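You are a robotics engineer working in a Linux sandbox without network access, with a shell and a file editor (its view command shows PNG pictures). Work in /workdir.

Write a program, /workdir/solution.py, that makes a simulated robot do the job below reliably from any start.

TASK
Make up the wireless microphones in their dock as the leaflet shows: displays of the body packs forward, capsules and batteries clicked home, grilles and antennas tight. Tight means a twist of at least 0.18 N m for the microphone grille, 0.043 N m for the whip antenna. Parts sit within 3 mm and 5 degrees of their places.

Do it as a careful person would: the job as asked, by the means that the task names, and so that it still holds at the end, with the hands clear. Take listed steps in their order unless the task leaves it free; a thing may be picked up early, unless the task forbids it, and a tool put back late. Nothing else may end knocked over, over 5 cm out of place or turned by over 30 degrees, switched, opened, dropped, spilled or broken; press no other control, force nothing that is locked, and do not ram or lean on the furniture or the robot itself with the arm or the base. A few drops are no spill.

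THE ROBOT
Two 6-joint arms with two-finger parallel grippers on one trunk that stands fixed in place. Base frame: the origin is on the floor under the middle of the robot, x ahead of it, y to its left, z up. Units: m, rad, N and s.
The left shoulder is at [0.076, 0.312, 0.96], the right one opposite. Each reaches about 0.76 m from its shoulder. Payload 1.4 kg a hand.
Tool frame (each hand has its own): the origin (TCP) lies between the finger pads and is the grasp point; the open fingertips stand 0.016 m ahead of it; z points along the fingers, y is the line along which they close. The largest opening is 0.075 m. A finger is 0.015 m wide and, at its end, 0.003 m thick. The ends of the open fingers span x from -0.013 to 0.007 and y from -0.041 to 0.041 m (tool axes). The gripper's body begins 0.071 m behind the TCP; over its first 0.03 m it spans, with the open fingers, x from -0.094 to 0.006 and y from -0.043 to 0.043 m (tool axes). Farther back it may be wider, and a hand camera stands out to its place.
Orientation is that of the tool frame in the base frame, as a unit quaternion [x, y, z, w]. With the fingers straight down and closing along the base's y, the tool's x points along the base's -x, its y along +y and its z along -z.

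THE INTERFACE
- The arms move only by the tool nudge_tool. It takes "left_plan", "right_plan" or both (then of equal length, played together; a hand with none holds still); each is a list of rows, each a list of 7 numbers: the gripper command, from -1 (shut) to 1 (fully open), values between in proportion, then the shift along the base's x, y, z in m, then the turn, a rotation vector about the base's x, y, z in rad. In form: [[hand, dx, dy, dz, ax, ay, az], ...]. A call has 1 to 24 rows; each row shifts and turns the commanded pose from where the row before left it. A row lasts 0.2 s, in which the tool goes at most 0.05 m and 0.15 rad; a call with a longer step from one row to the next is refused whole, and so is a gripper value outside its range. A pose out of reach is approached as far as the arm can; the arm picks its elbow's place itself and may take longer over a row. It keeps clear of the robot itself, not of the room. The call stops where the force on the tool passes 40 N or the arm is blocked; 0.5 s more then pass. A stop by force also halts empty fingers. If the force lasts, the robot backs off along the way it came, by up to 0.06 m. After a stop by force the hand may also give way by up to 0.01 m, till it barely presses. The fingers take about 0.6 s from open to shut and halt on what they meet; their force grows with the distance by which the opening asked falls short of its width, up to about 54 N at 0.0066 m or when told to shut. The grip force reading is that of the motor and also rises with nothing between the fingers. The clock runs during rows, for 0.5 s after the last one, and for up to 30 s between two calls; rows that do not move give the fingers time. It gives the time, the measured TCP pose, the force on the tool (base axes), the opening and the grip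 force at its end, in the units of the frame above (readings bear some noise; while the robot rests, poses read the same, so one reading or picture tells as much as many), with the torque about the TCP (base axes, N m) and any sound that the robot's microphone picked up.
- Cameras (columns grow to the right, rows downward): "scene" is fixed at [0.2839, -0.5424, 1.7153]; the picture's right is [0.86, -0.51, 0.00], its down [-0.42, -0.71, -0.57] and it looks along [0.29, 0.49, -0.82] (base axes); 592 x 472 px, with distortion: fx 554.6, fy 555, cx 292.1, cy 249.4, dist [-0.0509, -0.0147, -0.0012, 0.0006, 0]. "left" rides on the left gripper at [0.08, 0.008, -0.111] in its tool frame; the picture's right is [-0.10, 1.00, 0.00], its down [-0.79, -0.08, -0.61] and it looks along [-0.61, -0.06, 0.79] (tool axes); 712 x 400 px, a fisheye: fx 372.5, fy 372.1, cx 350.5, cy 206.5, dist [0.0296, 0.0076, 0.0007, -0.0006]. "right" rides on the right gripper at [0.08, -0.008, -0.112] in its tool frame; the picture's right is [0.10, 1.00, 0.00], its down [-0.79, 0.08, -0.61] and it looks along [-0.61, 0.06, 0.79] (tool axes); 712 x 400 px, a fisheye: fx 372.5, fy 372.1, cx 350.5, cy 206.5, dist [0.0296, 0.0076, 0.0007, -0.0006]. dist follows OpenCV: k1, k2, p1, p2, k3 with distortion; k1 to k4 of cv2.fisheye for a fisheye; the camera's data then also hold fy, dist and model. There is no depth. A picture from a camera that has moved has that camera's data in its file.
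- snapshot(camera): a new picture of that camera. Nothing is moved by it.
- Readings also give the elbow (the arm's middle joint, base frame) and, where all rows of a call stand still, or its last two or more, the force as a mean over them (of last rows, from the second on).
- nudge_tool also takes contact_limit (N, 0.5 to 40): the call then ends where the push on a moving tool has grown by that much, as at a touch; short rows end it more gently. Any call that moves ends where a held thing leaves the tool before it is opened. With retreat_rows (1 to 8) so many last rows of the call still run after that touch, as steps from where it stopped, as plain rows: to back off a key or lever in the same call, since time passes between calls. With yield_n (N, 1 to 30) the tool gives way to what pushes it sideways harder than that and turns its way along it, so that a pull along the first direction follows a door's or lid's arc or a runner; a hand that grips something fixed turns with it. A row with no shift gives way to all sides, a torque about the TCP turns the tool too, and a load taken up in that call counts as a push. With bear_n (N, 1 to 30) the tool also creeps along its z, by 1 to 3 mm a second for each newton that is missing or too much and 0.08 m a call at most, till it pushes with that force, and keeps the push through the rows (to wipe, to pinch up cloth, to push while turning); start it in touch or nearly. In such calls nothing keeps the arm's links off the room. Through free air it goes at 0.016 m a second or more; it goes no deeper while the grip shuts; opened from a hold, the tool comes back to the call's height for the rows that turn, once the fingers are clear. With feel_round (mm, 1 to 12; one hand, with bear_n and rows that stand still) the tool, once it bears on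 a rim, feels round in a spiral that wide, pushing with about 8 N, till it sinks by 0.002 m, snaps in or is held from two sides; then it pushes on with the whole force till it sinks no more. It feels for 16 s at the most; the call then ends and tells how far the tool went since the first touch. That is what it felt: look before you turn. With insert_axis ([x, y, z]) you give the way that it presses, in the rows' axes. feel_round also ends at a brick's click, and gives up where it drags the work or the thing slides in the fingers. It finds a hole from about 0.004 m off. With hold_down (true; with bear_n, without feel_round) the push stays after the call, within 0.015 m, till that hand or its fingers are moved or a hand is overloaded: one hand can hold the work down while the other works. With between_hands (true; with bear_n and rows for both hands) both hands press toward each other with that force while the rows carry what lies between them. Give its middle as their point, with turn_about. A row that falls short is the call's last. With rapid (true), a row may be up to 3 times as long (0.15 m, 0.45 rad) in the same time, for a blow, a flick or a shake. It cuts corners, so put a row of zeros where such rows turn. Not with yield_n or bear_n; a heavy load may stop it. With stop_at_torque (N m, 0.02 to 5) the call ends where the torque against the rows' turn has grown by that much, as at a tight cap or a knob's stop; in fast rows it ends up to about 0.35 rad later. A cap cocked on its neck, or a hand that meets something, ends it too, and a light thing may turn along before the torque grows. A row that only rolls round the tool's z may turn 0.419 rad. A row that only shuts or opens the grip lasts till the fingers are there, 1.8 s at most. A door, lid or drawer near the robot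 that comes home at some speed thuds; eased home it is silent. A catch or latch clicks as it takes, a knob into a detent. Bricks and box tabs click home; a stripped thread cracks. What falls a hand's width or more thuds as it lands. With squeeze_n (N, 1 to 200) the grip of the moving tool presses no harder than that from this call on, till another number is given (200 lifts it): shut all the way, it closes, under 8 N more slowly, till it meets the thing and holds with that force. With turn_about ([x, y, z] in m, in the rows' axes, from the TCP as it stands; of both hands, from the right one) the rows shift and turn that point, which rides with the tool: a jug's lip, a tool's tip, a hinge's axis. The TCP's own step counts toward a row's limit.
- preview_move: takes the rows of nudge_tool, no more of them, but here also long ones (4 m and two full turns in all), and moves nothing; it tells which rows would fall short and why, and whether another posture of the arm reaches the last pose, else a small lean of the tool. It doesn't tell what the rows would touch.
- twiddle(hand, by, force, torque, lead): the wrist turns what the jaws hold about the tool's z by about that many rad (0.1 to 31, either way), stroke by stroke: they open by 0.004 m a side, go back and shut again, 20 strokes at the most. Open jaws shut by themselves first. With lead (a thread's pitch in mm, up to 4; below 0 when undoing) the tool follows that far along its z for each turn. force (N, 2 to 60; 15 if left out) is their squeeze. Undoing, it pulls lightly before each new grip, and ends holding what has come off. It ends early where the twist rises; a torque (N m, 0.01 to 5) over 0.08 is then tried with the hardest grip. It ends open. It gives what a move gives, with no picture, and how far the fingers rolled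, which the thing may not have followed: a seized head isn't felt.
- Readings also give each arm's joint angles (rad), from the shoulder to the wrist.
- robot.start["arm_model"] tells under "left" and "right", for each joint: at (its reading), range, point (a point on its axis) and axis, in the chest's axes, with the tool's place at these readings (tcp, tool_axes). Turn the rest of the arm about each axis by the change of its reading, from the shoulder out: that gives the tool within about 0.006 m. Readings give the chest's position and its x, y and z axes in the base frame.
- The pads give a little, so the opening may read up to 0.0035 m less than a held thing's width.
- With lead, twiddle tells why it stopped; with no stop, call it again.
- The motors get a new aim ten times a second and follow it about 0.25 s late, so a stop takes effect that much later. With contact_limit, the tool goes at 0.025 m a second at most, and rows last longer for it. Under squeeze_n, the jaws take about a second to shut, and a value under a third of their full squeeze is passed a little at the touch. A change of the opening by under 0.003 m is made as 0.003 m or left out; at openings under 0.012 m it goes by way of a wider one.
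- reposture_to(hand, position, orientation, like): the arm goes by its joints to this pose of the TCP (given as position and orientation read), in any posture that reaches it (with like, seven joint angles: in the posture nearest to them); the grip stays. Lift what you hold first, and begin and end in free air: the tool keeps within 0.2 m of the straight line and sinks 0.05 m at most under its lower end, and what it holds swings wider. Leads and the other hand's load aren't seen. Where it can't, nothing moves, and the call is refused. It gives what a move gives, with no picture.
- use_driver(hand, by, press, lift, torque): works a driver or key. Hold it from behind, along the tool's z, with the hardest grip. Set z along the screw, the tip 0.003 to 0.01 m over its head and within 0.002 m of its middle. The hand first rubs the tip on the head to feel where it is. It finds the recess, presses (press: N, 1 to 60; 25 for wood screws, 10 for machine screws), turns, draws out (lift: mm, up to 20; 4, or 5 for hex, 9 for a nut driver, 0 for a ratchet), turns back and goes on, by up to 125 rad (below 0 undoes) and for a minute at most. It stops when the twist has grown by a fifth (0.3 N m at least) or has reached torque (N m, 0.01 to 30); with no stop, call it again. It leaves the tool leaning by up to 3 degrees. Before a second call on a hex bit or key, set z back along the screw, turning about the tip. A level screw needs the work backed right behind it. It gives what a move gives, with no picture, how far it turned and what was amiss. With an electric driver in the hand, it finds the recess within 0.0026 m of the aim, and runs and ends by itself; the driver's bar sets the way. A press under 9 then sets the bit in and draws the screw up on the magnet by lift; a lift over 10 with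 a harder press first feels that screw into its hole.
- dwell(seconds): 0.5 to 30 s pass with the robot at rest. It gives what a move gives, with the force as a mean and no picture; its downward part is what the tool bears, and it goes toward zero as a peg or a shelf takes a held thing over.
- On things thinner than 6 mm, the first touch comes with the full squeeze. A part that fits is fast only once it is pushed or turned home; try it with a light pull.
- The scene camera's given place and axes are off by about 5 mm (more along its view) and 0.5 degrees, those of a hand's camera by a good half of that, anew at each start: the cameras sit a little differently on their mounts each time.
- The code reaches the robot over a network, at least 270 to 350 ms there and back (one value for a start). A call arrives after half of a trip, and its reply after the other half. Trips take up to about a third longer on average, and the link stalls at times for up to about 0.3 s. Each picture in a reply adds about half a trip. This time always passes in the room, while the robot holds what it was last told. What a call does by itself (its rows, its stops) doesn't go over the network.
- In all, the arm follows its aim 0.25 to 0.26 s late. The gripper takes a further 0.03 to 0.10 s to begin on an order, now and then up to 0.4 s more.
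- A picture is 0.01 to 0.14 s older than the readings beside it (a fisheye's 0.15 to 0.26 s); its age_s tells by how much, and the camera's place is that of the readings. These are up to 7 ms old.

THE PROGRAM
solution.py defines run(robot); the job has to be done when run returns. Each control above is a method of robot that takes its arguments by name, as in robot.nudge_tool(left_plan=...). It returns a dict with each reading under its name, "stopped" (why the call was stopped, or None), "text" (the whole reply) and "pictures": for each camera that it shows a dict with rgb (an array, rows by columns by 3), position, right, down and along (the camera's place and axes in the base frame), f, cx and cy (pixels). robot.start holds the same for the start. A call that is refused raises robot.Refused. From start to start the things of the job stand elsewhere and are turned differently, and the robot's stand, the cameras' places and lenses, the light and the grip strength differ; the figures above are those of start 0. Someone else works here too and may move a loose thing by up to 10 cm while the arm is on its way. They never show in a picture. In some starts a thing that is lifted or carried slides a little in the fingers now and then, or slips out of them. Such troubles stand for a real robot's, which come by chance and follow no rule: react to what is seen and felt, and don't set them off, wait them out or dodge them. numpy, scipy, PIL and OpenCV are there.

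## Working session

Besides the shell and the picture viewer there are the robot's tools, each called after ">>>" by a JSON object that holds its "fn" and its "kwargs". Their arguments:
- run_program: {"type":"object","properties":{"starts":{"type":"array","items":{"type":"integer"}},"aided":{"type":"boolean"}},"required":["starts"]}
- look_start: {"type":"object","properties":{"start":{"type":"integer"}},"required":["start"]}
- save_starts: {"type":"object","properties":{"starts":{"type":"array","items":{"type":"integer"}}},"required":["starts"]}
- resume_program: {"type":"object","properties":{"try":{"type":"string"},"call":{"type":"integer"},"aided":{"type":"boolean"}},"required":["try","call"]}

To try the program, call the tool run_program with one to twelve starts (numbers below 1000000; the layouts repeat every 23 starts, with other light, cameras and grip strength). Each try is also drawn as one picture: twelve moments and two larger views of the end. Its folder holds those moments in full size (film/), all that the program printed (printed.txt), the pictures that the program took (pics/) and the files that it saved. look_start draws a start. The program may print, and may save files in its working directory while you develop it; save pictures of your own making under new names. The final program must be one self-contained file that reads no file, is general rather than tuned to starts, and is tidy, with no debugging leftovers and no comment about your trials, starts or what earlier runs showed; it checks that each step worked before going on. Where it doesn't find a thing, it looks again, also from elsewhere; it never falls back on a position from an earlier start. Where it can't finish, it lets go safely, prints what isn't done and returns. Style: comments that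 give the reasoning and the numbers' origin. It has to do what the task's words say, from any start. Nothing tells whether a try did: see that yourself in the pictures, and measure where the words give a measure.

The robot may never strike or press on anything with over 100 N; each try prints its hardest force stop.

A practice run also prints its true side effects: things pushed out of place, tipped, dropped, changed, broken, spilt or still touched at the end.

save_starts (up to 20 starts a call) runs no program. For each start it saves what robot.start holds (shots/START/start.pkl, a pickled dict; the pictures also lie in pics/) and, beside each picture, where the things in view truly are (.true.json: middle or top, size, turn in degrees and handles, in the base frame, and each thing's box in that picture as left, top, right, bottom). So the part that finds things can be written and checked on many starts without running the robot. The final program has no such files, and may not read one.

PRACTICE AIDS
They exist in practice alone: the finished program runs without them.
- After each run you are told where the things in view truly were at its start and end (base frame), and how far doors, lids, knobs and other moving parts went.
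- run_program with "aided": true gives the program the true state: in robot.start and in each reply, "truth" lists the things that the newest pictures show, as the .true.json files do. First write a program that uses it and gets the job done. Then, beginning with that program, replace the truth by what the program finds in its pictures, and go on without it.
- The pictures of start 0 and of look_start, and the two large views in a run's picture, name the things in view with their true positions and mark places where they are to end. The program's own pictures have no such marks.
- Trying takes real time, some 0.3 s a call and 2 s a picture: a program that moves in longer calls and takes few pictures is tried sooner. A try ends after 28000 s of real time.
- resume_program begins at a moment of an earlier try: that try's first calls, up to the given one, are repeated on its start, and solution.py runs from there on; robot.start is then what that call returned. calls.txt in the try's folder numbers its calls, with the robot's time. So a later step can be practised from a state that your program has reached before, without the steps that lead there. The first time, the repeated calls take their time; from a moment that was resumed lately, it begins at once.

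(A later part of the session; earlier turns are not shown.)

View /workdir/view/a.png

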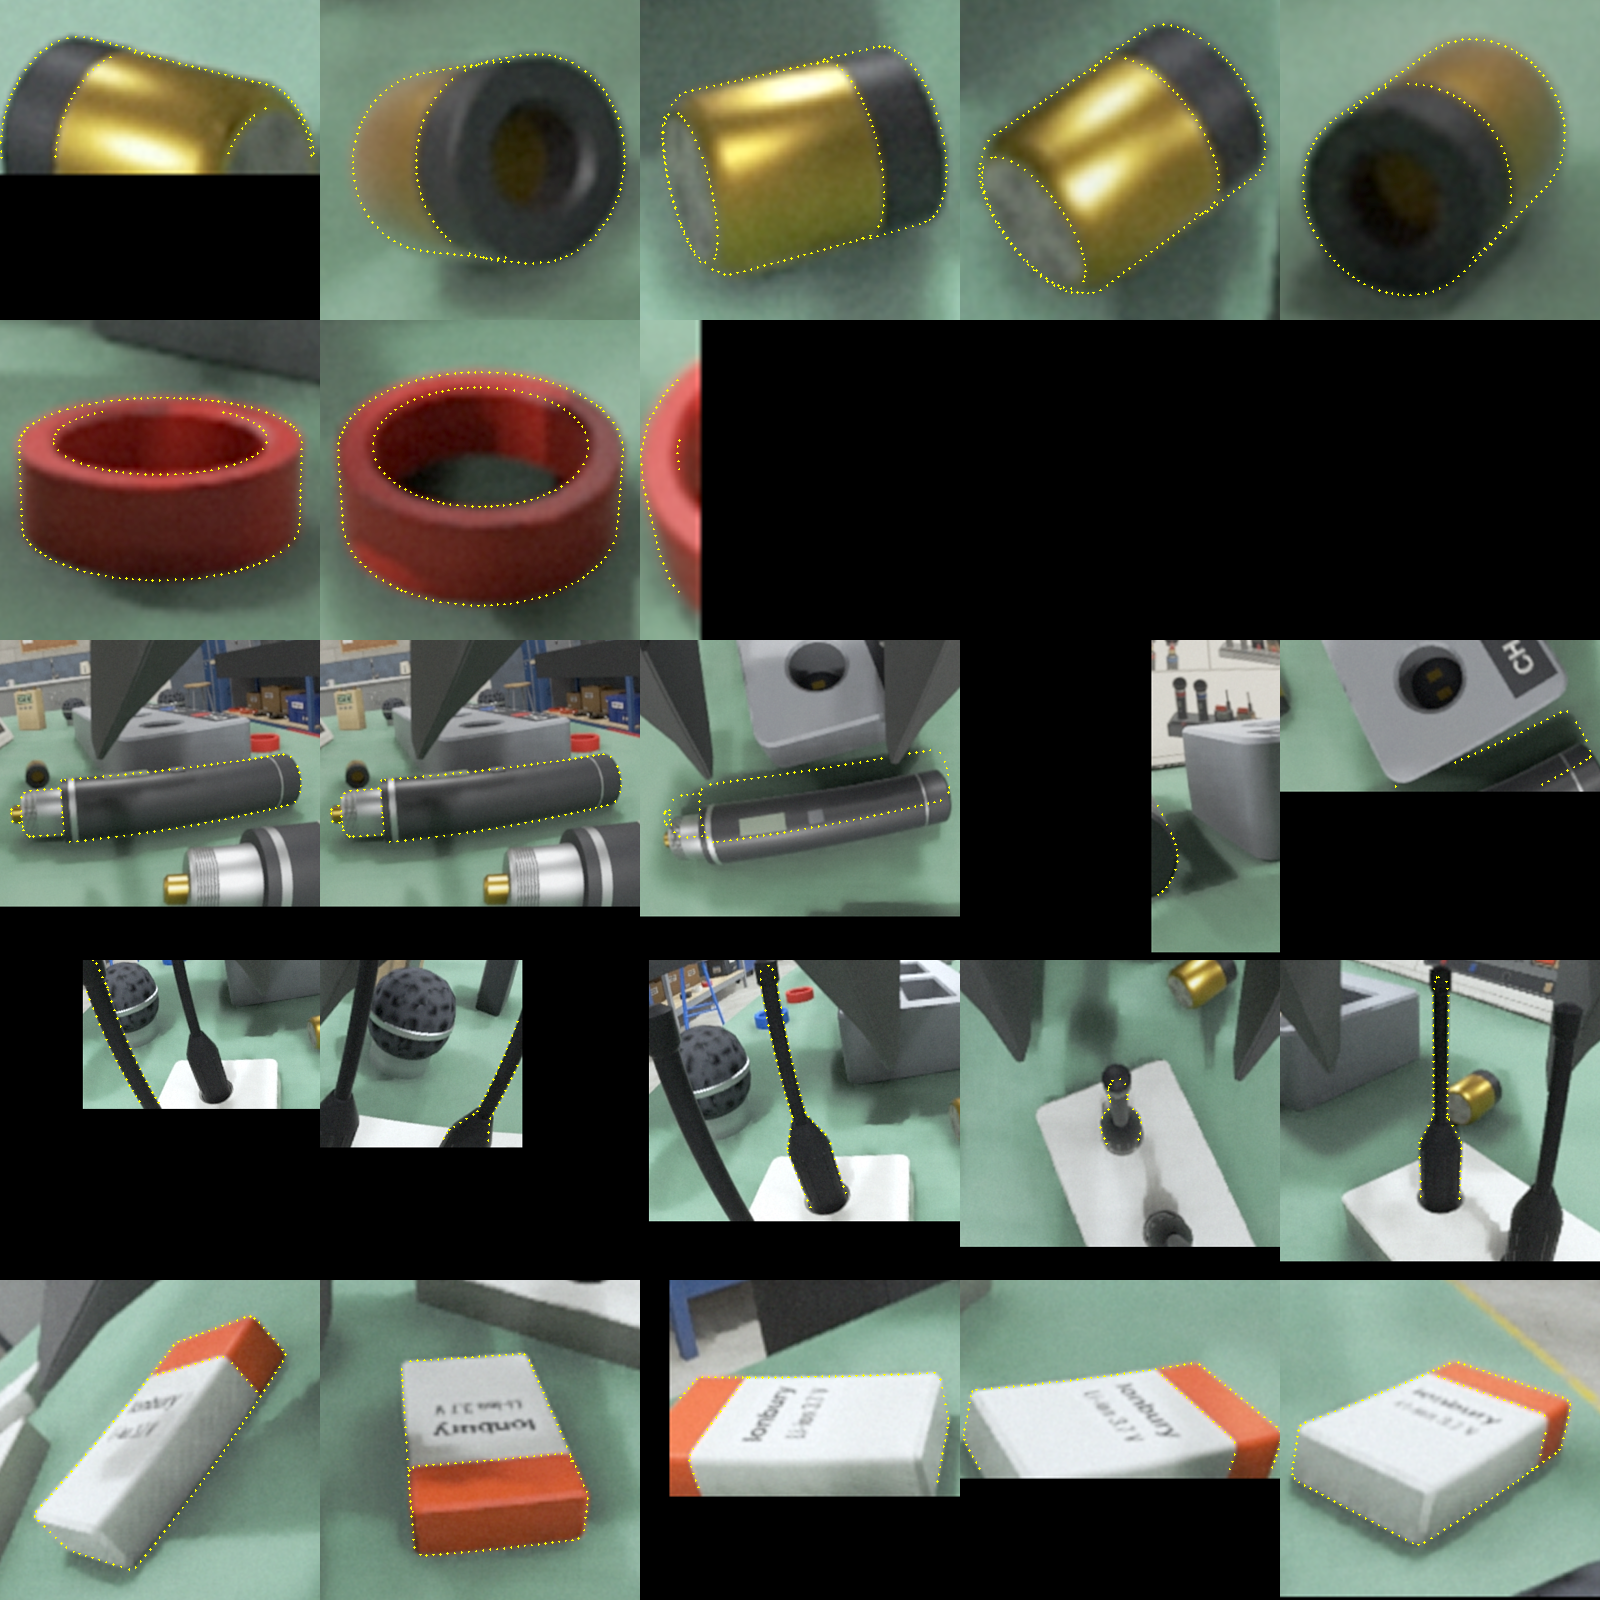

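```bash
cd /workdir && grep -n "look\|leg\|shut\|in hand\|line up\|aim" runs/022*/dbg.txt | tail -40; ls runs/022*/ov | tail -3
```

```text
12:   shut: width 63.7 (want 64.0) miss [-0.7 -0.2 -0.5 -1.2  2.9  4.6]
13:   look 11 [26] right 0.1s 
14:   in hand [-1.  -0.  -0.1  6.7 -7.1  9.6] width 63.7
15:   look 12 [28] right 0.1s 
16:   look 13 [30] left 0.3s poor:finger 13/0.55
17:   look 14 [35] left 0.3s poor:dock 342/0.57, finger 12/0.36
18:   look 15 [36] right 0.1s 
19:   line up [-0.8  1.6 -2.  -1.   1.4  5.6] black (611 -42 834 y-88 t0)
20:   look 16 [40] left 0.2s poor:dock 342/0.59, finger 12/0.53
21:   look 17 [41] right 0.1s 
22:   line up [-1.2  1.5 -0.1 -0.1  1.8 -3.7] black (611 -43 836 y-88 t0)
23:   look 18 [46] left 0.3s poor:dock 344/0.58, finger 11/0.42
24:   look 19 [47] right 0.1s 
25:   line up [-0.2  0.8 -0.1  1.3  4.6 -0.6] black (612 -44 835 y-88 t1)
27:   aim 30 at [  2.8   2.8  36.2  11.  -11.2  -0.7] F [0.37, 0.38, 0.82] w 63.7 black (615 -42 832 y-88 t1) dock(605 -18 765 y-88 t0) 
28:   aim 20 at [  8.6   6.4  35.8  26.6 -40.    0.6] F [-1.25, -0.46, 2.49] w 63.7 black (619 -40 832 y-87 t3) dock(605 -18 765 y-88 t0) 
29:   aim 10 at [ 10.4   7.2  35.2  29.6 -47.1  -0.1] F [-5.56, -1.91, 6.54] w 63.7 black (621 -39 832 y-87 t3) dock(605 -18 765 y-88 t0) 
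30:   aim 4 at [ 12.6   7.   35.1  24.9 -62.   -3.2] F [-3.67, -0.46, 7.39] w 63.7 black (622 -38 832 y-88 t2) dock(605 -18 765 y-88 t0) 
31:   aim 0 at [ 13.1   7.1  34.9  24.1 -67.8  -4.1] F [-5.93, -1.85, 7.39] w 63.7 black (622 -38 832 y-88 t2) dock(605 -18 765 y-88 t0) 
32:   aim -4 at [ 14.3   7.6  34.6  22.9 -72.6  -9.5] F [-8.74, -2.95, 7.89] w 63.7 black (622 -38 832 y-88 t1) dock(605 -18 765 y-88 t0) 
33:   aim -8 at [ 17.2   8.3  34.4  22.  -84.3  -8.2] F [-8.44, -2.76, 9.02] w 63.7 black (624 -38 832 y-88 t1) dock(605 -18 765 y-88 t0) 
34:   look 20 [57] right 0.2s poor:black pack 179/0.37
36:   look 21 [58] left 0.3s poor:dock 342/0.46, black pack 60/0.34, beige pack 14/0.14, antenna 27/0.16, antenna 25/0.03
38:  leg right tilt 55 g 119 cost 0.8 0.8 to [621.2 -59.  866.6]
39:   look 22 [62] right 0.3s poor:black pack 76/0.42, battery 35/0.59
40:   look 23 [64] right 0.3s poor:black pack 74/0.44, finger 19/0.55
41:   shut: width 12.3 (want 12.8) miss [  2.2  -0.4  -0.    7.5 -11.2  -0. ]
42:   look 24 [68] right 0.3s poor:black pack 82/0.38, grille 27/0.59
43:   in hand [ 0.5 -0.1 -1.9 -2.1  7.9  3.2] width 12.3
44:   look 25 [70] right 0.2s poor:handle 119/0.54, black pack 256/0.42
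45:   look 26 [72] left 0.3s poor:black pack 146/0.12, finger 45/0.47
46:   look 27 [74] left 0.3s poor:black pack 153/0.13, beige pack 49/0.52, finger 45/0.52
47:   look 28 [75] right 0.2s poor:black pack 190/0.30
48:   line up [ 0.6 -0.   0.5 -0.2  3.7 -0.8] antenn(618 -64 920 y-68 t5)
50:   aim 6 at [-1.1 -0.2  5.   2.8 -2.4 -2.2] F [-1.07, -1.13, 1.76] w 12.3 antenn(617 -64 913 y-68 t5) black (576 -50 802 y-70 t90) 
51:   aim 3 at [-1.3  0.1 -0.   0.3  4.7 -0.7] F [-5.4, -2.5, 0.86] w 12.3 antenn(617 -63 908 y-68 t5) black (576 -50 802 y-70 t90) 
52:   aim 0 at [-1.1  0.3 -3.5 -0.5  8.7 -0.7] F [-3.59, -1.98, 0.76] w 12.3 antenn(618 -63 905 y-68 t5) black (576 -50 802 y-70 t90) 
53:   aim -3 at [ 1.1  1.2 -2.8  4.4 -9.5  2.7] F [1.51, 0.62, 1.49] w 12.3 antenn(619 -62 905 y-68 t6) black (576 -50 802 y-70 t90) 
54:   look 29 [80] right 0.2s poor:black pack 212/0.45
55:   look 30 [81] left 0.2s poor:black pack 139/0.12, beige pack 48/0.35, finger 44/0.53
029.pkl
030.jpg
030.pkl
```

```bash
cd /workdir && python3 dev/rect.py 022 6 8 24:antenna:f:-15,15,-12,98 25:antenna:f:-15,15,-12,98 26:antenna:f:-15,15,-12,98 27:antenna:f:-15,15,-12,98 30:antenna:f:-15,15,-12,98 23:antenna:f:-15,15,-12,98
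```

```text
(no output)
```

View /workdir/view/a.png

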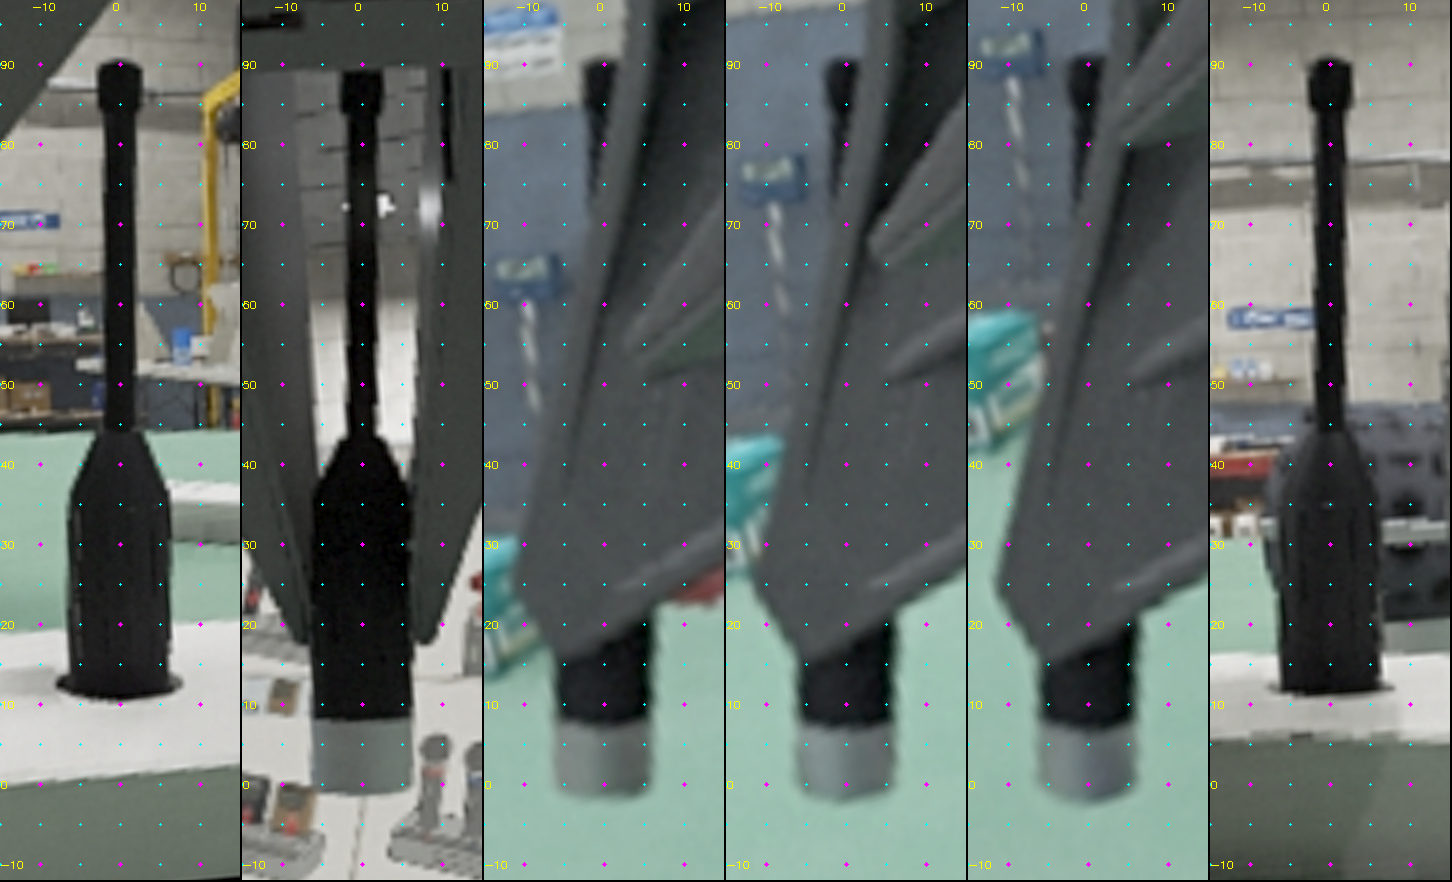

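```bash
cd /workdir && python3 - <<'E'
s=open('src/b_shapes.py').read()
a=s.index("# The label strip lies along"); b=s.index("BLACK_PACK, BEIGE_PACK =")
new='''# The label strip lies along the dock's -y side; its coloured squares tell the channels apart. The lit
# walls of the holes blur their rims, so these count for little.
DOCK = Shape('dock', [block(161.8, 49.6, 10, 0, DOCK_TOP, (165, 170, 182), creases=True),
                      patch((-152, 152), (-45.3, -21.5), DOCK_TOP, (58, 58, 64))]
             + [spot(16, DOCK_TOP, HOLE, at=at, trust=0.2) for at in SOCKETS]
             + [patch((x - 33.5, x + 33.5), (y - 12.5, y + 16.4), DOCK_TOP, HOLE, trust=0.2) for x, y in POCKETS]
             + [patch((x + 9.2, x + 21.5), (-40.5, -26.3), DOCK_TOP + 0.1, colour)
                for x, colour in ((-122, (215, 65, 60)), (-46, (65, 115, 220)), (112, (210, 195, 165)))])
HOLDER = Shape('holder', [block(84.3, 28.2, 4, 0, 15.7, (225, 223, 220), creases=True)]
               + [patch((x - 8, x + 8), (-19, 19), 15.7, (130, 130, 125), trust=0.5) for x in (18, 62)])
HANDLE = Shape('handle', [lathe([(14.3, 0), (14.9, 0.6), (17.1, 135)], (55, 55, 62)),
                          lathe([(12.5, 135), (12.5, 154), (11, 156)], (150, 155, 160)), tube(4.6, 156, 163, GOLD)])
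RED_RING = Shape('red ring', [tube(17.7, 0, 11.8, (200, 45, 35)), spot(13.5, 11.8, (90, 70, 55), trust=0.5)])
BLUE_RING = Shape('blue ring', [tube(17.7, 0, 11.8, (45, 100, 210)), spot(13.5, 11.8, (45, 80, 110), trust=0.5)])
CAPSULE = Shape('capsule', [lathe([(9.6, 0), (10.3, 0.7), (10.3, 7.8)], (45, 45, 48)),
                            lathe([(10.2, 7.8), (10.2, 24.3), (8.9, 26)], GOLD), spot(8.4, 26, (140, 150, 135), trust=0.5)])
GRILLE = Shape('grille', [lathe([(17.5, 13), (20.6, 17), (23, 23), (23.6, 31), (23.1, 39), (21, 46), (15.3, 52), (4, 56)],
                                (50, 50, 56), rounding=(7, 16)), tube(17.3, 0, 13, (85, 115, 95), trust=0.3)])
ANTENNA = Shape('antenna', [lathe([(6.55, 8), (6.55, 35), (2.7, 44)], (15, 15, 15)), tube(2, 44, 84, (15, 15, 15)),
                            tube(2.8, 84, 90, (15, 15, 15)), tube(6.4, 0, 8, (140, 155, 148), trust=0.4)])
BATTERY = Shape('battery', [block(18.1, 7.1, 2, 0, 48.4, (225, 222, 218)), block(18.1, 7.1, 2, 48.4, 61.6, (240, 85, 45))])


def body_pack(name, colour):
    """The display is on the -y face and the belt clip on the +y face."""
    return Shape(name, [block(32, 11.9, 4.3, 0, 81.1, colour), tube(2.8, 81.1, 88.3, GOLD, at=(22, 0)),
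                        patch((-27, 9.4), (-7.2, 7.2), 81.1, np.multiply(colour, 0.4)),
                        brick((-21.3, 21.3), (-12, -11.9), (56.7, 74.2), (125, 150, 115), flat=True),
                        brick((-11.1, 11.1), (11.9, 15.7), (2, 68), (105, 115, 110), trust=0.5)])


'''
open('src/b_shapes.py','w').write(s[:a]+new+s[b:])
E
cat > dev/x6.py <<'E'
def run(robot):
    global H
    robot = Spy(robot); w = World(robot); H = Hands(w); things_from_truth(w, robot.truth)
    survey(w, robot)
    dock = w.all(DOCK)[0]; pack = w.all(BLACK_PACK)[0]
    base = lambda: dock.T @ shift(POCKETS[0][0] * MM, POCKETS[0][1] * MM, 0.010)
    arm, spin = H.fetch(pack, base, 0.036, 40)
    seat = lambda: base() @ spin
    H.enter(arm, seat, 0.036, 0.5 * MM); checkpoint(robot, (w, arm, pack, dock, spin))
    probe(arm, seat, (32, 20, 10, 4, 0, -4, -8), dock)
    if gap(pack.T, seat())[2] > 0.025: return
    H.let_go(arm, dock, spread_of((1, 1, 3), (.5, .5, 1))); w.look(arm); print(vs_truth(w, pack), pack.local[:3, 3] * 1e3)
    w.look(w.other(arm)); print(pack.local[:3, 3] * 1e3)
    checkpoint(robot, (w, arm, pack))
    thing = w.all(ANTENNA)[0]
    base = lambda: pack.T @ shift(0.022, 0, 0.081)
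    arm, spin = H.fetch(thing, base, 0.008, 15)
    seat = lambda: base() @ spin
    H.enter(arm, seat, 0.008, 0.5 * MM); checkpoint(robot, (w, arm, thing, pack, spin))
    probe(arm, seat, (6, 3, 0, -3), pack)
    w.look(arm); w.look(w.other(arm))
    checkpoint(robot, (w, arm, thing, pack, spin))
E
dev/build.sh dev/common.py dev/x6.py
```

```text
(no output)
```

>>> {"fn": "run_program", "kwargs": {"starts": [17], "aided": true}}

```text
start 17: the program ran to its end; ended at 83 s after 52 calls; force stops 0; side effects: radio pack black is still touched; picture: runs/024_start17/film.png
truly, at the start (base frame, m): charging dock middle [0.605, -0.018, 0.765], turned -88.0 degrees; microphone handle middle [0.477, 0.207, 0.758], turned -93.0 degrees; red channel ring middle [0.472, -0.031, 0.748], turned -81.0 degrees; microphone handle middle [0.658, 0.235, 0.758], turned -102.0 degrees; blue channel ring middle [0.409, 0.045, 0.748], turned 44.0 degrees; black body pack middle [0.696, -0.288, 0.786], turned -70.0 degrees; beige body pack middle [0.439, -0.49, 0.786], turned 59.0 degrees; microphone capsule middle [0.484, 0.026, 0.752], turned 101.0 degrees; microphone grille middle [0.455, -0.103, 0.77], turned -102.0 degrees; microphone capsule middle [0.458, 0.137, 0.752], turned 41.0 degrees; microphone grille middle [0.598, -0.286, 0.77], turned -166.0 degrees; whip antenna middle [0.489, -0.281, 0.788], turned -90.0 degrees; slim battery middle [0.422, -0.199, 0.749], turned -32.0 degrees; whip antenna middle [0.488, -0.321, 0.788], turned -90.0 degrees; slim battery middle [0.69, -0.389, 0.749], turned 143.0 degrees; parts holder middle [0.488, -0.343, 0.75], turned -90.0 degrees
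truly, at the end (base frame, m): charging dock middle [0.605, -0.018, 0.765], turned -88.0 degrees; red channel ring middle [0.472, -0.031, 0.748], turned -81.0 degrees; microphone handle middle [0.658, 0.235, 0.758], turned -102.0 degrees; blue channel ring middle [0.409, 0.045, 0.748], turned 44.0 degrees; black body pack middle [0.625, -0.039, 0.833], turned -89.0 degrees; beige body pack middle [0.439, -0.49, 0.786], turned 59.0 degrees; microphone capsule middle [0.484, 0.026, 0.752], turned 101.0 degrees; microphone grille middle [0.455, -0.103, 0.77], turned -102.0 degrees; microphone capsule middle [0.458, 0.137, 0.752], turned 41.0 degrees; microphone grille middle [0.598, -0.286, 0.77], turned -166.0 degrees; whip antenna middle [0.489, -0.281, 0.788], turned -90.0 degrees; slim battery middle [0.422, -0.199, 0.749], turned -32.0 degrees; whip antenna middle [0.488, -0.321, 0.788], turned -90.0 degrees; slim battery middle [0.69, -0.389, 0.749], turned 143.0 degrees; leaflet middle [0.895, 0.056, 0.875], turned -79.0 degrees; parts holder middle [0.488, -0.343, 0.75], turned -90.0 degrees
```

```bash
cd /workdir && tail -22 runs/024*/dbg.txt; python3 dev/ovs.py 024 2 1.1 - 15 16 18 19
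```

```text
  leg right tilt 65 g 17 cost 0.5 1.4 to [613.3 -47.3 751.9]
   look 9 [20] right 0.1s 
   look 10 [22] right 0.1s 
   shut: width 63.7 (want 64.0) miss [ 0.7 -0.4  1.9 -0.8 -5.2  4.4]
   look 11 [29] right 0.1s poor:handle 14/0.38
   in hand [ 1.8 -0.   0.1  1.8 18.   0.5] width 63.7
   look 12 [31] right 0.1s poor:handle 65/0.39
   look 13 [33] left 0.1s 
   look 14 [39] left 0.1s 
   look 15 [40] right 0.1s 
   line up [-0.1 -2.7 -1.1 -6.6  2.3  1. ] black (615 -49 835 y-88 t1)
   look 16 [44] left 0.1s 
   look 17 [45] right 0.1s 
   line up [ 0.3  0.   0.8 -0.9  0.1  3.4] black (615 -47 836 y-88 t0)
CHECKPOINT 45
   aim 32 at [  1.5   4.2  38.8  11.  -11.5  -1.3] F [-0.9, -1.15, 1.04] w 63.7 black (616 -43 835 y-89 t1) dock(605 -18 765 y-88 t0) 
   aim 20 at [  8.5   7.2  35.9  26.4 -42.5  -0.9] F [-2.55, -0.88, 3.13] w 63.7 black (621 -40 832 y-89 t3) dock(605 -18 765 y-88 t0) 
   aim 10 at [  9.7   6.9  35.2  22.5 -45.4   1.4] F [-5.74, -0.89, 6.73] w 63.7 black (622 -40 832 y-88 t3) dock(605 -18 765 y-88 t0) 
   aim 4 at [ 12.6   7.2  35.1  22.  -61.3  -1.8] F [-5.35, -0.68, 7.49] w 63.7 black (623 -39 833 y-89 t1) dock(605 -18 765 y-88 t0) 
   aim 0 at [ 14.    7.4  34.8  21.3 -71.   -5.8] F [-6.15, -1.63, 7.01] w 63.7 black (623 -39 832 y-89 t1) dock(605 -18 765 y-88 t0) 
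   aim -4 at [ 15.2   7.8  34.7  22.1 -78.7 -10.2] F [-7.56, -2.5, 7.42] w 63.7 black (624 -39 833 y-89 t1) dock(605 -18 765 y-88 t0) 
   aim -8 at [ 17.9   7.8  34.5  24.4 -89.8 -14. ] F [-8.28, -2.61, 8.36] w 63.7 black (625 -39 833 y-89 t2) dock(605 -18 765 y-88 t0) [ WARN:0@0.033] global loadsave.cpp:275 findDecoder imread_('runs/024_start17/ov/018.jpg'): can't open/read file: check file path/integrity
Traceback (most recent call last):
  File "/workdir/dev/ovs.py", line 7, in <module>
    im=cv2.resize(im,None,fx=sc/2,fy=sc/2,interpolation=cv2.INTER_AREA); cv2.putText(im,k,(3,15),0,.6,(0,255,255),2); ims.append(im)
cv2.error: OpenCV(4.12.0) /io/opencv/modules/imgproc/src/resize.cpp:4208: error: (-215:Assertion failed) !ssize.empty() in function 'resize'
```

View /workdir/view/a.png

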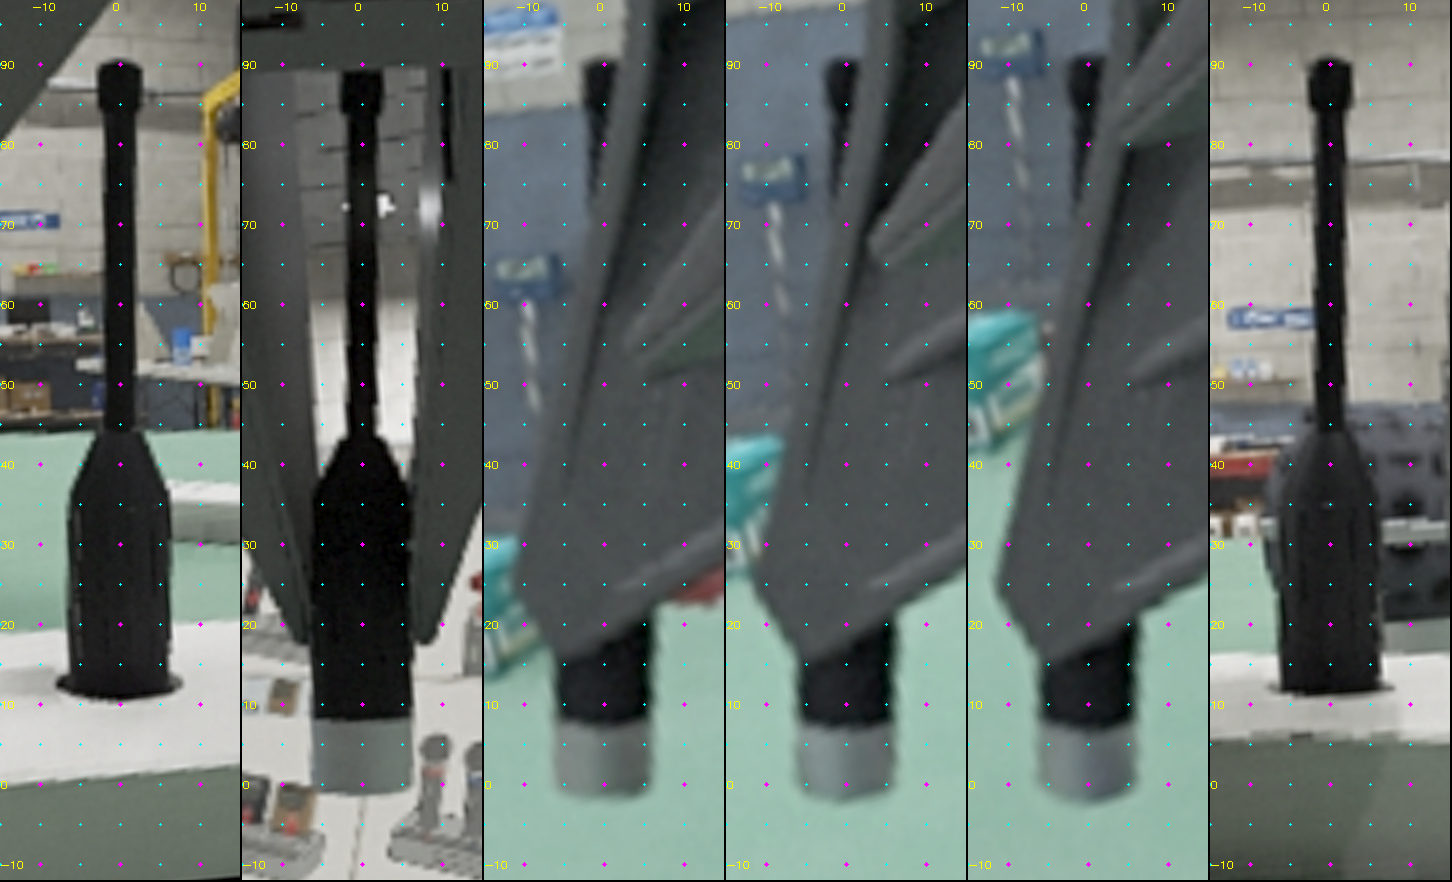

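```bash
cd /workdir && cat > dev/x8.py <<'E'
def send(arm, cmds):
    rows = []
    for c in cmds:
        T = tool_at(arm.side, c); rows.append([arm.grip, *gap(T, arm.aim)]); arm.aim = T
    arm.play_rows(rows)
def run(robot):
    global H
    robot = Spy(robot); w, arm, pack, dock, spin = restore(robot, '024', 45); H = Hands(w)
    np.set_printoptions(precision=1)
    print('q', arm.q * 1e3, 'lag', (joints_for(arm.side, arm.aim) - arm.q) * 1e3, 'lean', arm.lean, 'bias', arm.bias * 1e3, 'fr', arm.friction(arm.q) * 1e3)
    print(jacobian(arm.side, arm.q)[:3] * 10)
    arm.follow(arm.line(shift(0, 0, 0.05) @ arm.T))
    c0 = arm.goal + arm.bias; q0 = arm.goal; fr = arm.friction(arm.q); log = []
    for k in list(range(0, 13)) + list(range(11, -13, -1)) + list(range(-11, 13)):
        c = c0 + k * 0.2 * fr; send(arm, [c]); log.append(('stair', [c], arm.q)); print('stair', k, (arm.q - q0) * 1e3, ' lag', (c - arm.q) * 1e3)
    rng = np.random.default_rng(1)
    for name, amps in (('d1', np.linspace(2.5, 0.3, 24) * (-1) ** np.arange(24)), ('d2', np.repeat(np.linspace(1.8, 0.4, 12) * (-1) ** np.arange(12), 2)), ('d3', np.linspace(2.5, 0.5, 10) * (-1) ** np.arange(10))):
        for k in range(8):
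            c = c0 + rng.normal(size=6) * 0.006; cs = [c + a * fr for a in amps[:-1]] + [c]; send(arm, cs); log.append((name, cs, arm.q)); print(name, 'lag', (c - arm.q) * 1e3)
    for name, n in (('step', 1), ('ramp', 6)):
        for k in range(14):
            d = rng.normal(size=6) * 0.008; q1 = arm.q; g = q1 + d - 0.3 * (q1 - q0); d = g - q1; s = np.sign(d)
            cs = [q1 + d * (i + 1) / n + arm.bias + s * fr for i in range(n)]; send(arm, cs); log.append((name, cs, arm.q)); print(name, 'want', d * 1e3, 'got', (arm.q - q1) * 1e3, 'lag', (cs[-1] - arm.q) * 1e3)
    pickle.dump(log, open('fr.pkl', 'wb'))
E
dev/build.sh dev/common.py dev/x8.py
```

```text
(no output)
```

>>> {"fn": "resume_program", "kwargs": {"try": "024_start17", "call": 45, "aided": true}}

```text
start 17: the program crashed; ended at 137 s after 63 calls; force stops 0; side effects: radio pack black is still touched; picture: runs/025_start17/film.png
truly, at the start (base frame, m): charging dock middle [0.605, -0.018, 0.765], turned -88.0 degrees; microphone handle middle [0.477, 0.207, 0.758], turned -93.0 degrees; red channel ring middle [0.472, -0.031, 0.748], turned -81.0 degrees; microphone handle middle [0.658, 0.235, 0.758], turned -102.0 degrees; blue channel ring middle [0.409, 0.045, 0.748], turned 44.0 degrees; black body pack middle [0.696, -0.288, 0.786], turned -70.0 degrees; beige body pack middle [0.439, -0.49, 0.786], turned 59.0 degrees; microphone capsule middle [0.484, 0.026, 0.752], turned 101.0 degrees; microphone grille middle [0.455, -0.103, 0.77], turned -102.0 degrees; microphone capsule middle [0.458, 0.137, 0.752], turned 41.0 degrees; microphone grille middle [0.598, -0.286, 0.77], turned -166.0 degrees; whip antenna middle [0.489, -0.281, 0.788], turned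 -90.0 degrees; slim battery middle [0.422, -0.199, 0.749], turned -32.0 degrees; whip antenna middle [0.488, -0.321, 0.788], turned -90.0 degrees; slim battery middle [0.69, -0.389, 0.749], turned 143.0 degrees; parts holder middle [0.488, -0.343, 0.75], turned -90.0 degrees
truly, at the end (base frame, m): charging dock middle [0.605, -0.018, 0.765], turned -88.0 degrees; microphone handle middle [0.477, 0.207, 0.758], turned -93.0 degrees; red channel ring middle [0.472, -0.031, 0.748], turned -81.0 degrees; microphone handle middle [0.658, 0.235, 0.758], turned -102.0 degrees; blue channel ring middle [0.409, 0.045, 0.748], turned 44.0 degrees; black body pack middle [0.608, -0.044, 0.869], turned -88.0 degrees; beige body pack middle [0.439, -0.49, 0.786], turned 59.0 degrees; microphone capsule middle [0.484, 0.026, 0.752], turned 101.0 degrees; microphone grille middle [0.455, -0.103, 0.77], turned -102.0 degrees; microphone capsule middle [0.458, 0.137, 0.752], turned 41.0 degrees; microphone grille middle [0.598, -0.286, 0.77], turned -166.0 degrees; whip antenna middle [0.489, -0.281, 0.788], turned -90.0 degrees; slim battery middle [0.422, -0.199, 0.749], turned -32.0 degrees; whip antenna middle [0.488, -0.321, 0.788], turned -90.0 degrees; slim battery middle [0.69, -0.389, 0.749], turned 143.0 degrees; leaflet middle [0.895, 0.056, 0.875], turned -79.0 degrees
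Traceback (most recent call last):
  File "solution.py", line 1513, in run
    c = c0 + rng.normal(size=6) * 0.006; cs = [c + a * fr for a in amps[:-1]] + [c]; send(arm, cs); log.append((name, cs, arm.q)); print(name, 'lag', (c - arm.q) * 1e3)
                                                                                     ~~~~^^^^^^^^^
  File "solution.py", line 1499, in send
    arm.play_rows(rows)
    ~~~~~~~~~~~~~^^^^^^
  File "solution.py", line 782, in play_rows
    reply = self.robot.nudge_tool(**{self.side + '_plan': rows[first:first + 24]}, **options)
  File "solution.py", line 1430, in call
    r = getattr(s.r, name)(**kw); s.n += 1
Refused: row 2 steps farther than a row can; nothing moved
```

```bash
cd /workdir && cat runs/025*/dbg.txt | cut -c1-150
```

```text
q [ 530.2  842.1 1541.6 -307.4 -447.3  254.4] lag [  4.9 -19.9 -20.7  -6.3  -5.1   7.6] lean [ 1. -1. -1.  1. -1.  1.] bias [  1.4  -4.9 -17.   -9.9  
[[-2.5 -0.9 -2.5 -1.3 -0.3 -0. ]
 [ 5.6 -0.6 -1.4 -0.7  1.6  0.4]
 [ 0.  -5.9 -3.9 -1.8 -0.3  0. ]]
stair 0 [-1.2  5.6 -9.4  1.4  2.9 -0.3]  lag [  2.5 -13.5  -1.8  -9.9  -4.    2.3]
stair 1 [-1.2  5.5 -9.   1.5  1.9  1.5]  lag [  3.1 -10.3  -1.2  -8.9  -2.2   1.4]
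stair 2 [ 1.1  5.3 -7.5  3.4  0.9 -0.6]  lag [ 1.5 -7.  -1.7 -9.7 -0.4  4.3]
stair 3 [ 1.   6.3 -7.6 12.2  2.6  1. ]  lag [  2.3  -5.   -0.7 -17.4  -1.4   3.7]
stair 4 [ 1.5  5.8 -6.4 10.3  1.6  0.6]  lag [  2.5  -1.4  -0.8 -14.4   0.4   4.9]
stair 5 [0.6 4.7 4.4 9.9 5.3 7. ]  lag [  4.2   2.8 -10.6 -12.9  -2.4  -0.5]
stair 6 [ 1.   4.6  3.8 13.1  6.5  6.6]  lag [  4.5   6.   -9.1 -15.   -2.8   0.8]
stair 7 [ 1.8  4.9  3.8 14.1  9.9  5.3]  lag [  4.3   8.7  -8.  -14.9  -5.5   3. ]
stair 8 [ 3.   7.4  2.9 15.4  9.7  7.1]  lag [  3.9   9.3  -6.2 -15.2  -4.4   2. ]
stair 9 [ 2.9  8.4  3.  14.4  9.8  7. ]  lag [  4.7  11.4  -5.2 -13.   -3.7   3. ]
stair 10 [ 3.4 12.8  7.  19.5  9.5  6.6]  lag [  4.9  10.   -8.3 -17.   -2.6   4.4]
stair 11 [ 4.5 14.2  5.9 21.9  9.3  8.3]  lag [  4.5  11.7  -6.2 -18.3  -1.6   3.5]
stair 12 [ 5.1 18.1  5.9 20.5  8.6  7. ]  lag [  4.6  10.8  -5.2 -15.8  -0.1   5.7]
stair 11 [ 4.7 18.2  6.3 20.3  8.8  7. ]  lag [  4.2   7.7  -6.5 -16.7  -1.1   4.9]
stair 10 [ 4.6 18.9  4.3 18.8  8.3 10. ]  lag [  3.6   3.9  -5.5 -16.3  -1.4   0.9]
stair 9 [ 4.8 18.2  5.5 18.5  9.   8.6]  lag [  2.7   1.5  -7.8 -17.1  -2.9   1.5]
stair 8 [ 4.2 16.5  7.2 10.4  8.3  7.5]  lag [  2.6   0.2 -10.5 -10.1  -3.1   1.6]
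stair 7 [ 3.  17.2  4.4 15.3 10.   8.1]  lag [  3.1  -3.6  -8.6 -16.1  -5.5   0.1]
stair 6 [ 3.3 17.2  4.8 13.   7.5  6.5]  lag [  2.2  -6.6 -10.1 -14.9  -3.8   0.9]
stair 5 [ 4.4 17.3  4.6  9.7  7.6  6.4]  lag [  0.4  -9.8 -10.8 -12.7  -4.7   0. ]
stair 4 [ 3.4 17.3  2.6 11.2  8.4  5.8]  lag [  0.7 -12.9  -9.8 -15.4  -6.3  -0.3]
stair 3 [ 4.6 18.2 -0.9 12.   3.   8. ]  lag [ -1.3 -16.9  -7.3 -17.2  -1.7  -3.3]
stair 2 [ 1.4 16.5 -3.1 13.9  4.4  7.2]  lag [  1.3 -18.3  -6.2 -20.2  -3.9  -3.5]
stair 1 [ 0.9 16.5 -2.4  8.2  5.1  5.9]  lag [  1.1 -21.3  -7.8 -15.6  -5.5  -3. ]
stair 0 [ 1.3 15.2 -1.8  8.   7.3  5.1]  lag [ -0.  -23.1  -9.4 -16.5  -8.4  -3.1]
stair -1 [ 1.6 13.3 -4.6 12.6  6.1  6.8]  lag [ -1.1 -24.3  -7.6 -22.2  -8.   -5.8]
stair -2 [-0.3  8.2 -4.8  1.4  5.7 -0.2]  lag [  0.1 -22.2  -8.5 -12.1  -8.4   0.4]
stair -3 [ 0.4  8.2 -3.6 -1.3  1.8  0.1]  lag [ -1.2 -25.2 -10.6 -10.6  -5.4  -0.9]
stair -4 [ 0.1  5.4 -4.4 -0.1  3.4 -0.1]  lag [ -1.7 -25.5 -10.8 -12.9  -7.7  -1.6]
stair -5 [-0.5  0.7 -6.2  0.4  2.9 -0.1]  lag [ -1.8 -23.9 -10.1 -14.4  -8.   -2.4]
stair -6 [-1.5 -4.6 -8.3  2.   3.4 -0.4]  lag [ -1.5 -21.7  -9.  -17.2  -9.3  -3. ]
stair -7 [ 1.  -8.9 -7.1  1.5 -1.3 -2.1]  lag [ -4.7 -20.5 -11.1 -17.7  -5.4  -2.2]
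stair -8 [ -1.6 -10.9  -7.7   2.   -0.5  -2.5]  lag [ -2.7 -21.5 -11.6 -19.3  -7.   -2.8]
stair -9 [ -1.5 -13.1  -8.7  -4.3  -1.   -5.4]  lag [ -3.5 -22.4 -11.5 -14.1  -7.3  -0.7]
stair -10 [ -1.3 -18.4  -6.9  -5.4  -1.7  -4.7]  lag [ -4.4 -20.2 -14.3 -14.1  -7.4  -2.3]
stair -11 [ -3.4 -19.7  -7.3  -5.7  -1.2  -4.8]  lag [ -3.  -21.9 -14.9 -14.9  -8.7  -3.2]
stair -12 [ -3.8 -22.8  -8.  -11.5  -2.4  -6.4]  lag [ -3.4 -21.9 -15.3 -10.2  -8.3  -2.4]
stair -11 [ -3.1 -22.9  -7.8  -7.6  -3.   -7.2]  lag [ -3.3 -18.7 -14.4 -13.   -6.9  -0.8]
stair -10 [ -2.8 -23.   -8.4  -7.   -3.2  -7.1]  lag [ -2.9 -15.5 -12.8 -12.5  -5.9   0. ]
stair -9 [ -2.4 -22.6  -8.4  -7.3  -3.6  -6.9]  lag [ -2.7 -12.9 -11.9 -11.1  -4.7   0.7]
stair -8 [ -1.9 -22.1  -9.2  -2.2  -3.   -4.5]  lag [ -2.4 -10.3 -10.1 -15.1  -4.6  -0.7]
stair -7 [ -2.2 -21.7 -10.   -1.4  -5.   -3.9]  lag [ -1.5  -7.7  -8.2 -14.9  -1.7  -0.5]
stair -6 [ -1.6 -22.   -9.1  -4.2  -4.5  -3.6]  lag [ -1.3  -4.3  -8.2 -10.9  -1.4   0.1]
stair -5 [ -2.  -21.8 -10.1  -2.2  -1.7  -6.5]  lag [ -0.3  -1.4  -6.1 -11.8  -3.4   4. ]
stair -4 [ -0.5 -21.3  -7.9  -4.7  -2.9  -5.8]  lag [-1.1  1.2 -7.3 -8.2 -1.4  4.2]
stair -3 [ -0.8 -21.4  -5.3  -5.8  -1.4  -7. ]  lag [-0.   4.4 -8.9 -6.  -2.1  6.3]
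stair -2 [ -0.6 -21.2  -4.9  -6.3  -1.7  -6.9]  lag [ 0.4  7.2 -8.3 -4.4 -1.   7. ]
stair -1 [ -0.1 -19.4  -6.5   2.7   0.1  -2.6]  lag [  0.6   8.4  -5.7 -12.3  -2.    3.6]
stair 0 [  0.8 -18.7  -0.9  -3.1  -0.6  -2. ]  lag [  0.5  10.8 -10.4  -5.4  -0.5   4. ]
stair 1 [ -1.5 -14.8  -2.2   4.5   2.2   0.6]  lag [  3.5  10.   -8.1 -11.9  -2.6   2.3]
stair 2 [  1.8 -13.7   0.9   0.9   2.6  -0.1]  lag [  0.8  12.  -10.1  -7.3  -2.1   3.8]
stair 3 [  1.  -12.5  -0.1   6.8   5.1   2.3]  lag [  2.4  13.8  -8.1 -12.   -3.8   2.4]
stair 4 [ 1.9 -4.4 -0.7  7.8  3.8  2.6]  lag [  2.1   8.8  -6.6 -11.9  -1.7   2.9]
stair 5 [ 2.9 -1.4 -0.5  8.1  2.2  3.5]  lag [  1.9   8.9  -5.7 -11.1   0.7   3. ]
stair 6 [ 0.7  0.4 -0.3 16.3  6.3  6.9]  lag [  4.7  10.2  -4.9 -18.2  -2.6   0.4]
stair 7 [ 2.6  2.8 -0.5 15.9  6.2  7. ]  lag [  3.6  10.8  -3.8 -16.7  -1.7   1.2]
stair 8 [ 3.9  8.8 -0.3 14.1  3.7  5.8]  lag [  3.    7.8  -2.9 -13.8   1.6   3.3]
stair 9 [ 3.8 12.  -0.1 15.2  4.9  7.7]  lag [  3.7   7.7  -2.1 -13.8   1.2   2.4]
stair 10 [ 5.1 14.   0.4 16.2 10.3  8.4]  lag [  3.2   8.8  -1.7 -13.7  -3.4   2.5]
stair 11 [ 3.6 14.4  4.6 15.6 13.5  7.7]  lag [  5.4  11.5  -4.8 -12.   -5.8   4.2]
stair 12 [ 4.9 20.5  4.7 21.5 12.1  7.1]  lag [  4.7   8.4  -3.9 -16.8  -3.6   5.7]
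```

```bash
cd /workdir && cat > dev/x8.py <<'E'
def send(arm, cmds):
    rows = []
    for c in cmds:
        T = tool_at(arm.side, c); d = gap(T, arm.aim); n = int(np.linalg.norm(d[:3]) / 0.049) + 1; rows += [[arm.grip, *(d / n)]] * n; arm.aim = T
    arm.play_rows(rows)
def run(robot):
    global H
    robot = Spy(robot); w, arm, pack, dock, spin = restore(robot, '024', 45); H = Hands(w)
    np.set_printoptions(precision=1)
    arm.follow(arm.line(shift(0, 0, 0.05) @ arm.T))
    c0 = arm.goal + arm.bias; q0 = arm.goal; fr = arm.friction(arm.q); log = []
    def show(tag): print(tag, (arm.q - q0) * 1e3, 'ang', (arm.angles - q0) * 1e3, 'pos', gap(arm.read, arm.aim) * 1e3)
    for tag, row, n, count in (('zero', [0] * 6, 1, 4), ('zero8', [0] * 6, 8, 3), ('tiny', [0, 0, 1e-5, 0, 0, 0], 1, 6), ('tiny8', [0, 0, 1e-5, 0, 0, 0], 8, 4), ('.2mm', [0, 0, 2e-4, 0, 0, 0], 1, 6)):
        for k in range(count):
            arm.aim = moved(arm.aim, np.array(row) * n); arm.play_rows([[arm.grip, *row]] * n); show(tag)
    for k in range(3): arm.take(robot.dwell(seconds=2)); show('dwell')
    rng = np.random.default_rng(1)
    for name, amps in (('d1', np.linspace(1.7, 0.5, 16) * (-1) ** np.arange(16)), ('d2', np.repeat(np.linspace(1.6, 0.6, 8) * (-1) ** np.arange(8), 2))):
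        for k in range(6):
            c = c0 + rng.normal(size=6) * 0.006; cs = [c + a * fr for a in amps[:-1]] + [c]; send(arm, cs); print(name, 'lag', (c - arm.q) * 1e3, 'pos', gap(arm.read, arm.aim)[:3] * 1e3)
E
dev/build.sh dev/common.py dev/x8.py
```

```text
(no output)
```

>>> {"fn": "resume_program", "kwargs": {"try": "024_start17", "call": 45, "aided": true}}

```text
start 17: the program ran to its end; ended at 164 s after 39 calls; force stops 0; side effects: radio pack black is still touched; picture: runs/026_start17/film.png
truly, at the start (base frame, m): charging dock middle [0.605, -0.018, 0.765], turned -88.0 degrees; microphone handle middle [0.477, 0.207, 0.758], turned -93.0 degrees; red channel ring middle [0.472, -0.031, 0.748], turned -81.0 degrees; microphone handle middle [0.658, 0.235, 0.758], turned -102.0 degrees; blue channel ring middle [0.409, 0.045, 0.748], turned 44.0 degrees; black body pack middle [0.696, -0.288, 0.786], turned -70.0 degrees; beige body pack middle [0.439, -0.49, 0.786], turned 59.0 degrees; microphone capsule middle [0.484, 0.026, 0.752], turned 101.0 degrees; microphone grille middle [0.455, -0.103, 0.77], turned -102.0 degrees; microphone capsule middle [0.458, 0.137, 0.752], turned 41.0 degrees; microphone grille middle [0.598, -0.286, 0.77], turned -166.0 degrees; whip antenna middle [0.489, -0.281, 0.788], turned -90.0 degrees; slim battery middle [0.422, -0.199, 0.749], turned -32.0 degrees; whip antenna middle [0.488, -0.321, 0.788], turned -90.0 degrees; slim battery middle [0.69, -0.389, 0.749], turned 143.0 degrees; parts holder middle [0.488, -0.343, 0.75], turned -90.0 degrees
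truly, at the end (base frame, m): charging dock middle [0.605, -0.018, 0.765], turned -88.0 degrees; microphone handle middle [0.477, 0.207, 0.758], turned -93.0 degrees; red channel ring middle [0.472, -0.031, 0.748], turned -81.0 degrees; microphone handle middle [0.658, 0.235, 0.758], turned -102.0 degrees; blue channel ring middle [0.409, 0.045, 0.748], turned 44.0 degrees; black body pack middle [0.613, -0.041, 0.887], turned -88.0 degrees; beige body pack middle [0.439, -0.49, 0.786], turned 59.0 degrees; microphone capsule middle [0.484, 0.026, 0.752], turned 101.0 degrees; microphone grille middle [0.455, -0.103, 0.77], turned -102.0 degrees; microphone capsule middle [0.458, 0.137, 0.752], turned 41.0 degrees; microphone grille middle [0.598, -0.286, 0.77], turned -166.0 degrees; whip antenna middle [0.489, -0.281, 0.788], turned -90.0 degrees; slim battery middle [0.422, -0.199, 0.749], turned -32.0 degrees; whip antenna middle [0.488, -0.321, 0.788], turned -90.0 degrees; slim battery middle [0.69, -0.389, 0.749], turned 143.0 degrees; leaflet middle [0.895, 0.056, 0.875], turned -79.0 degrees
```

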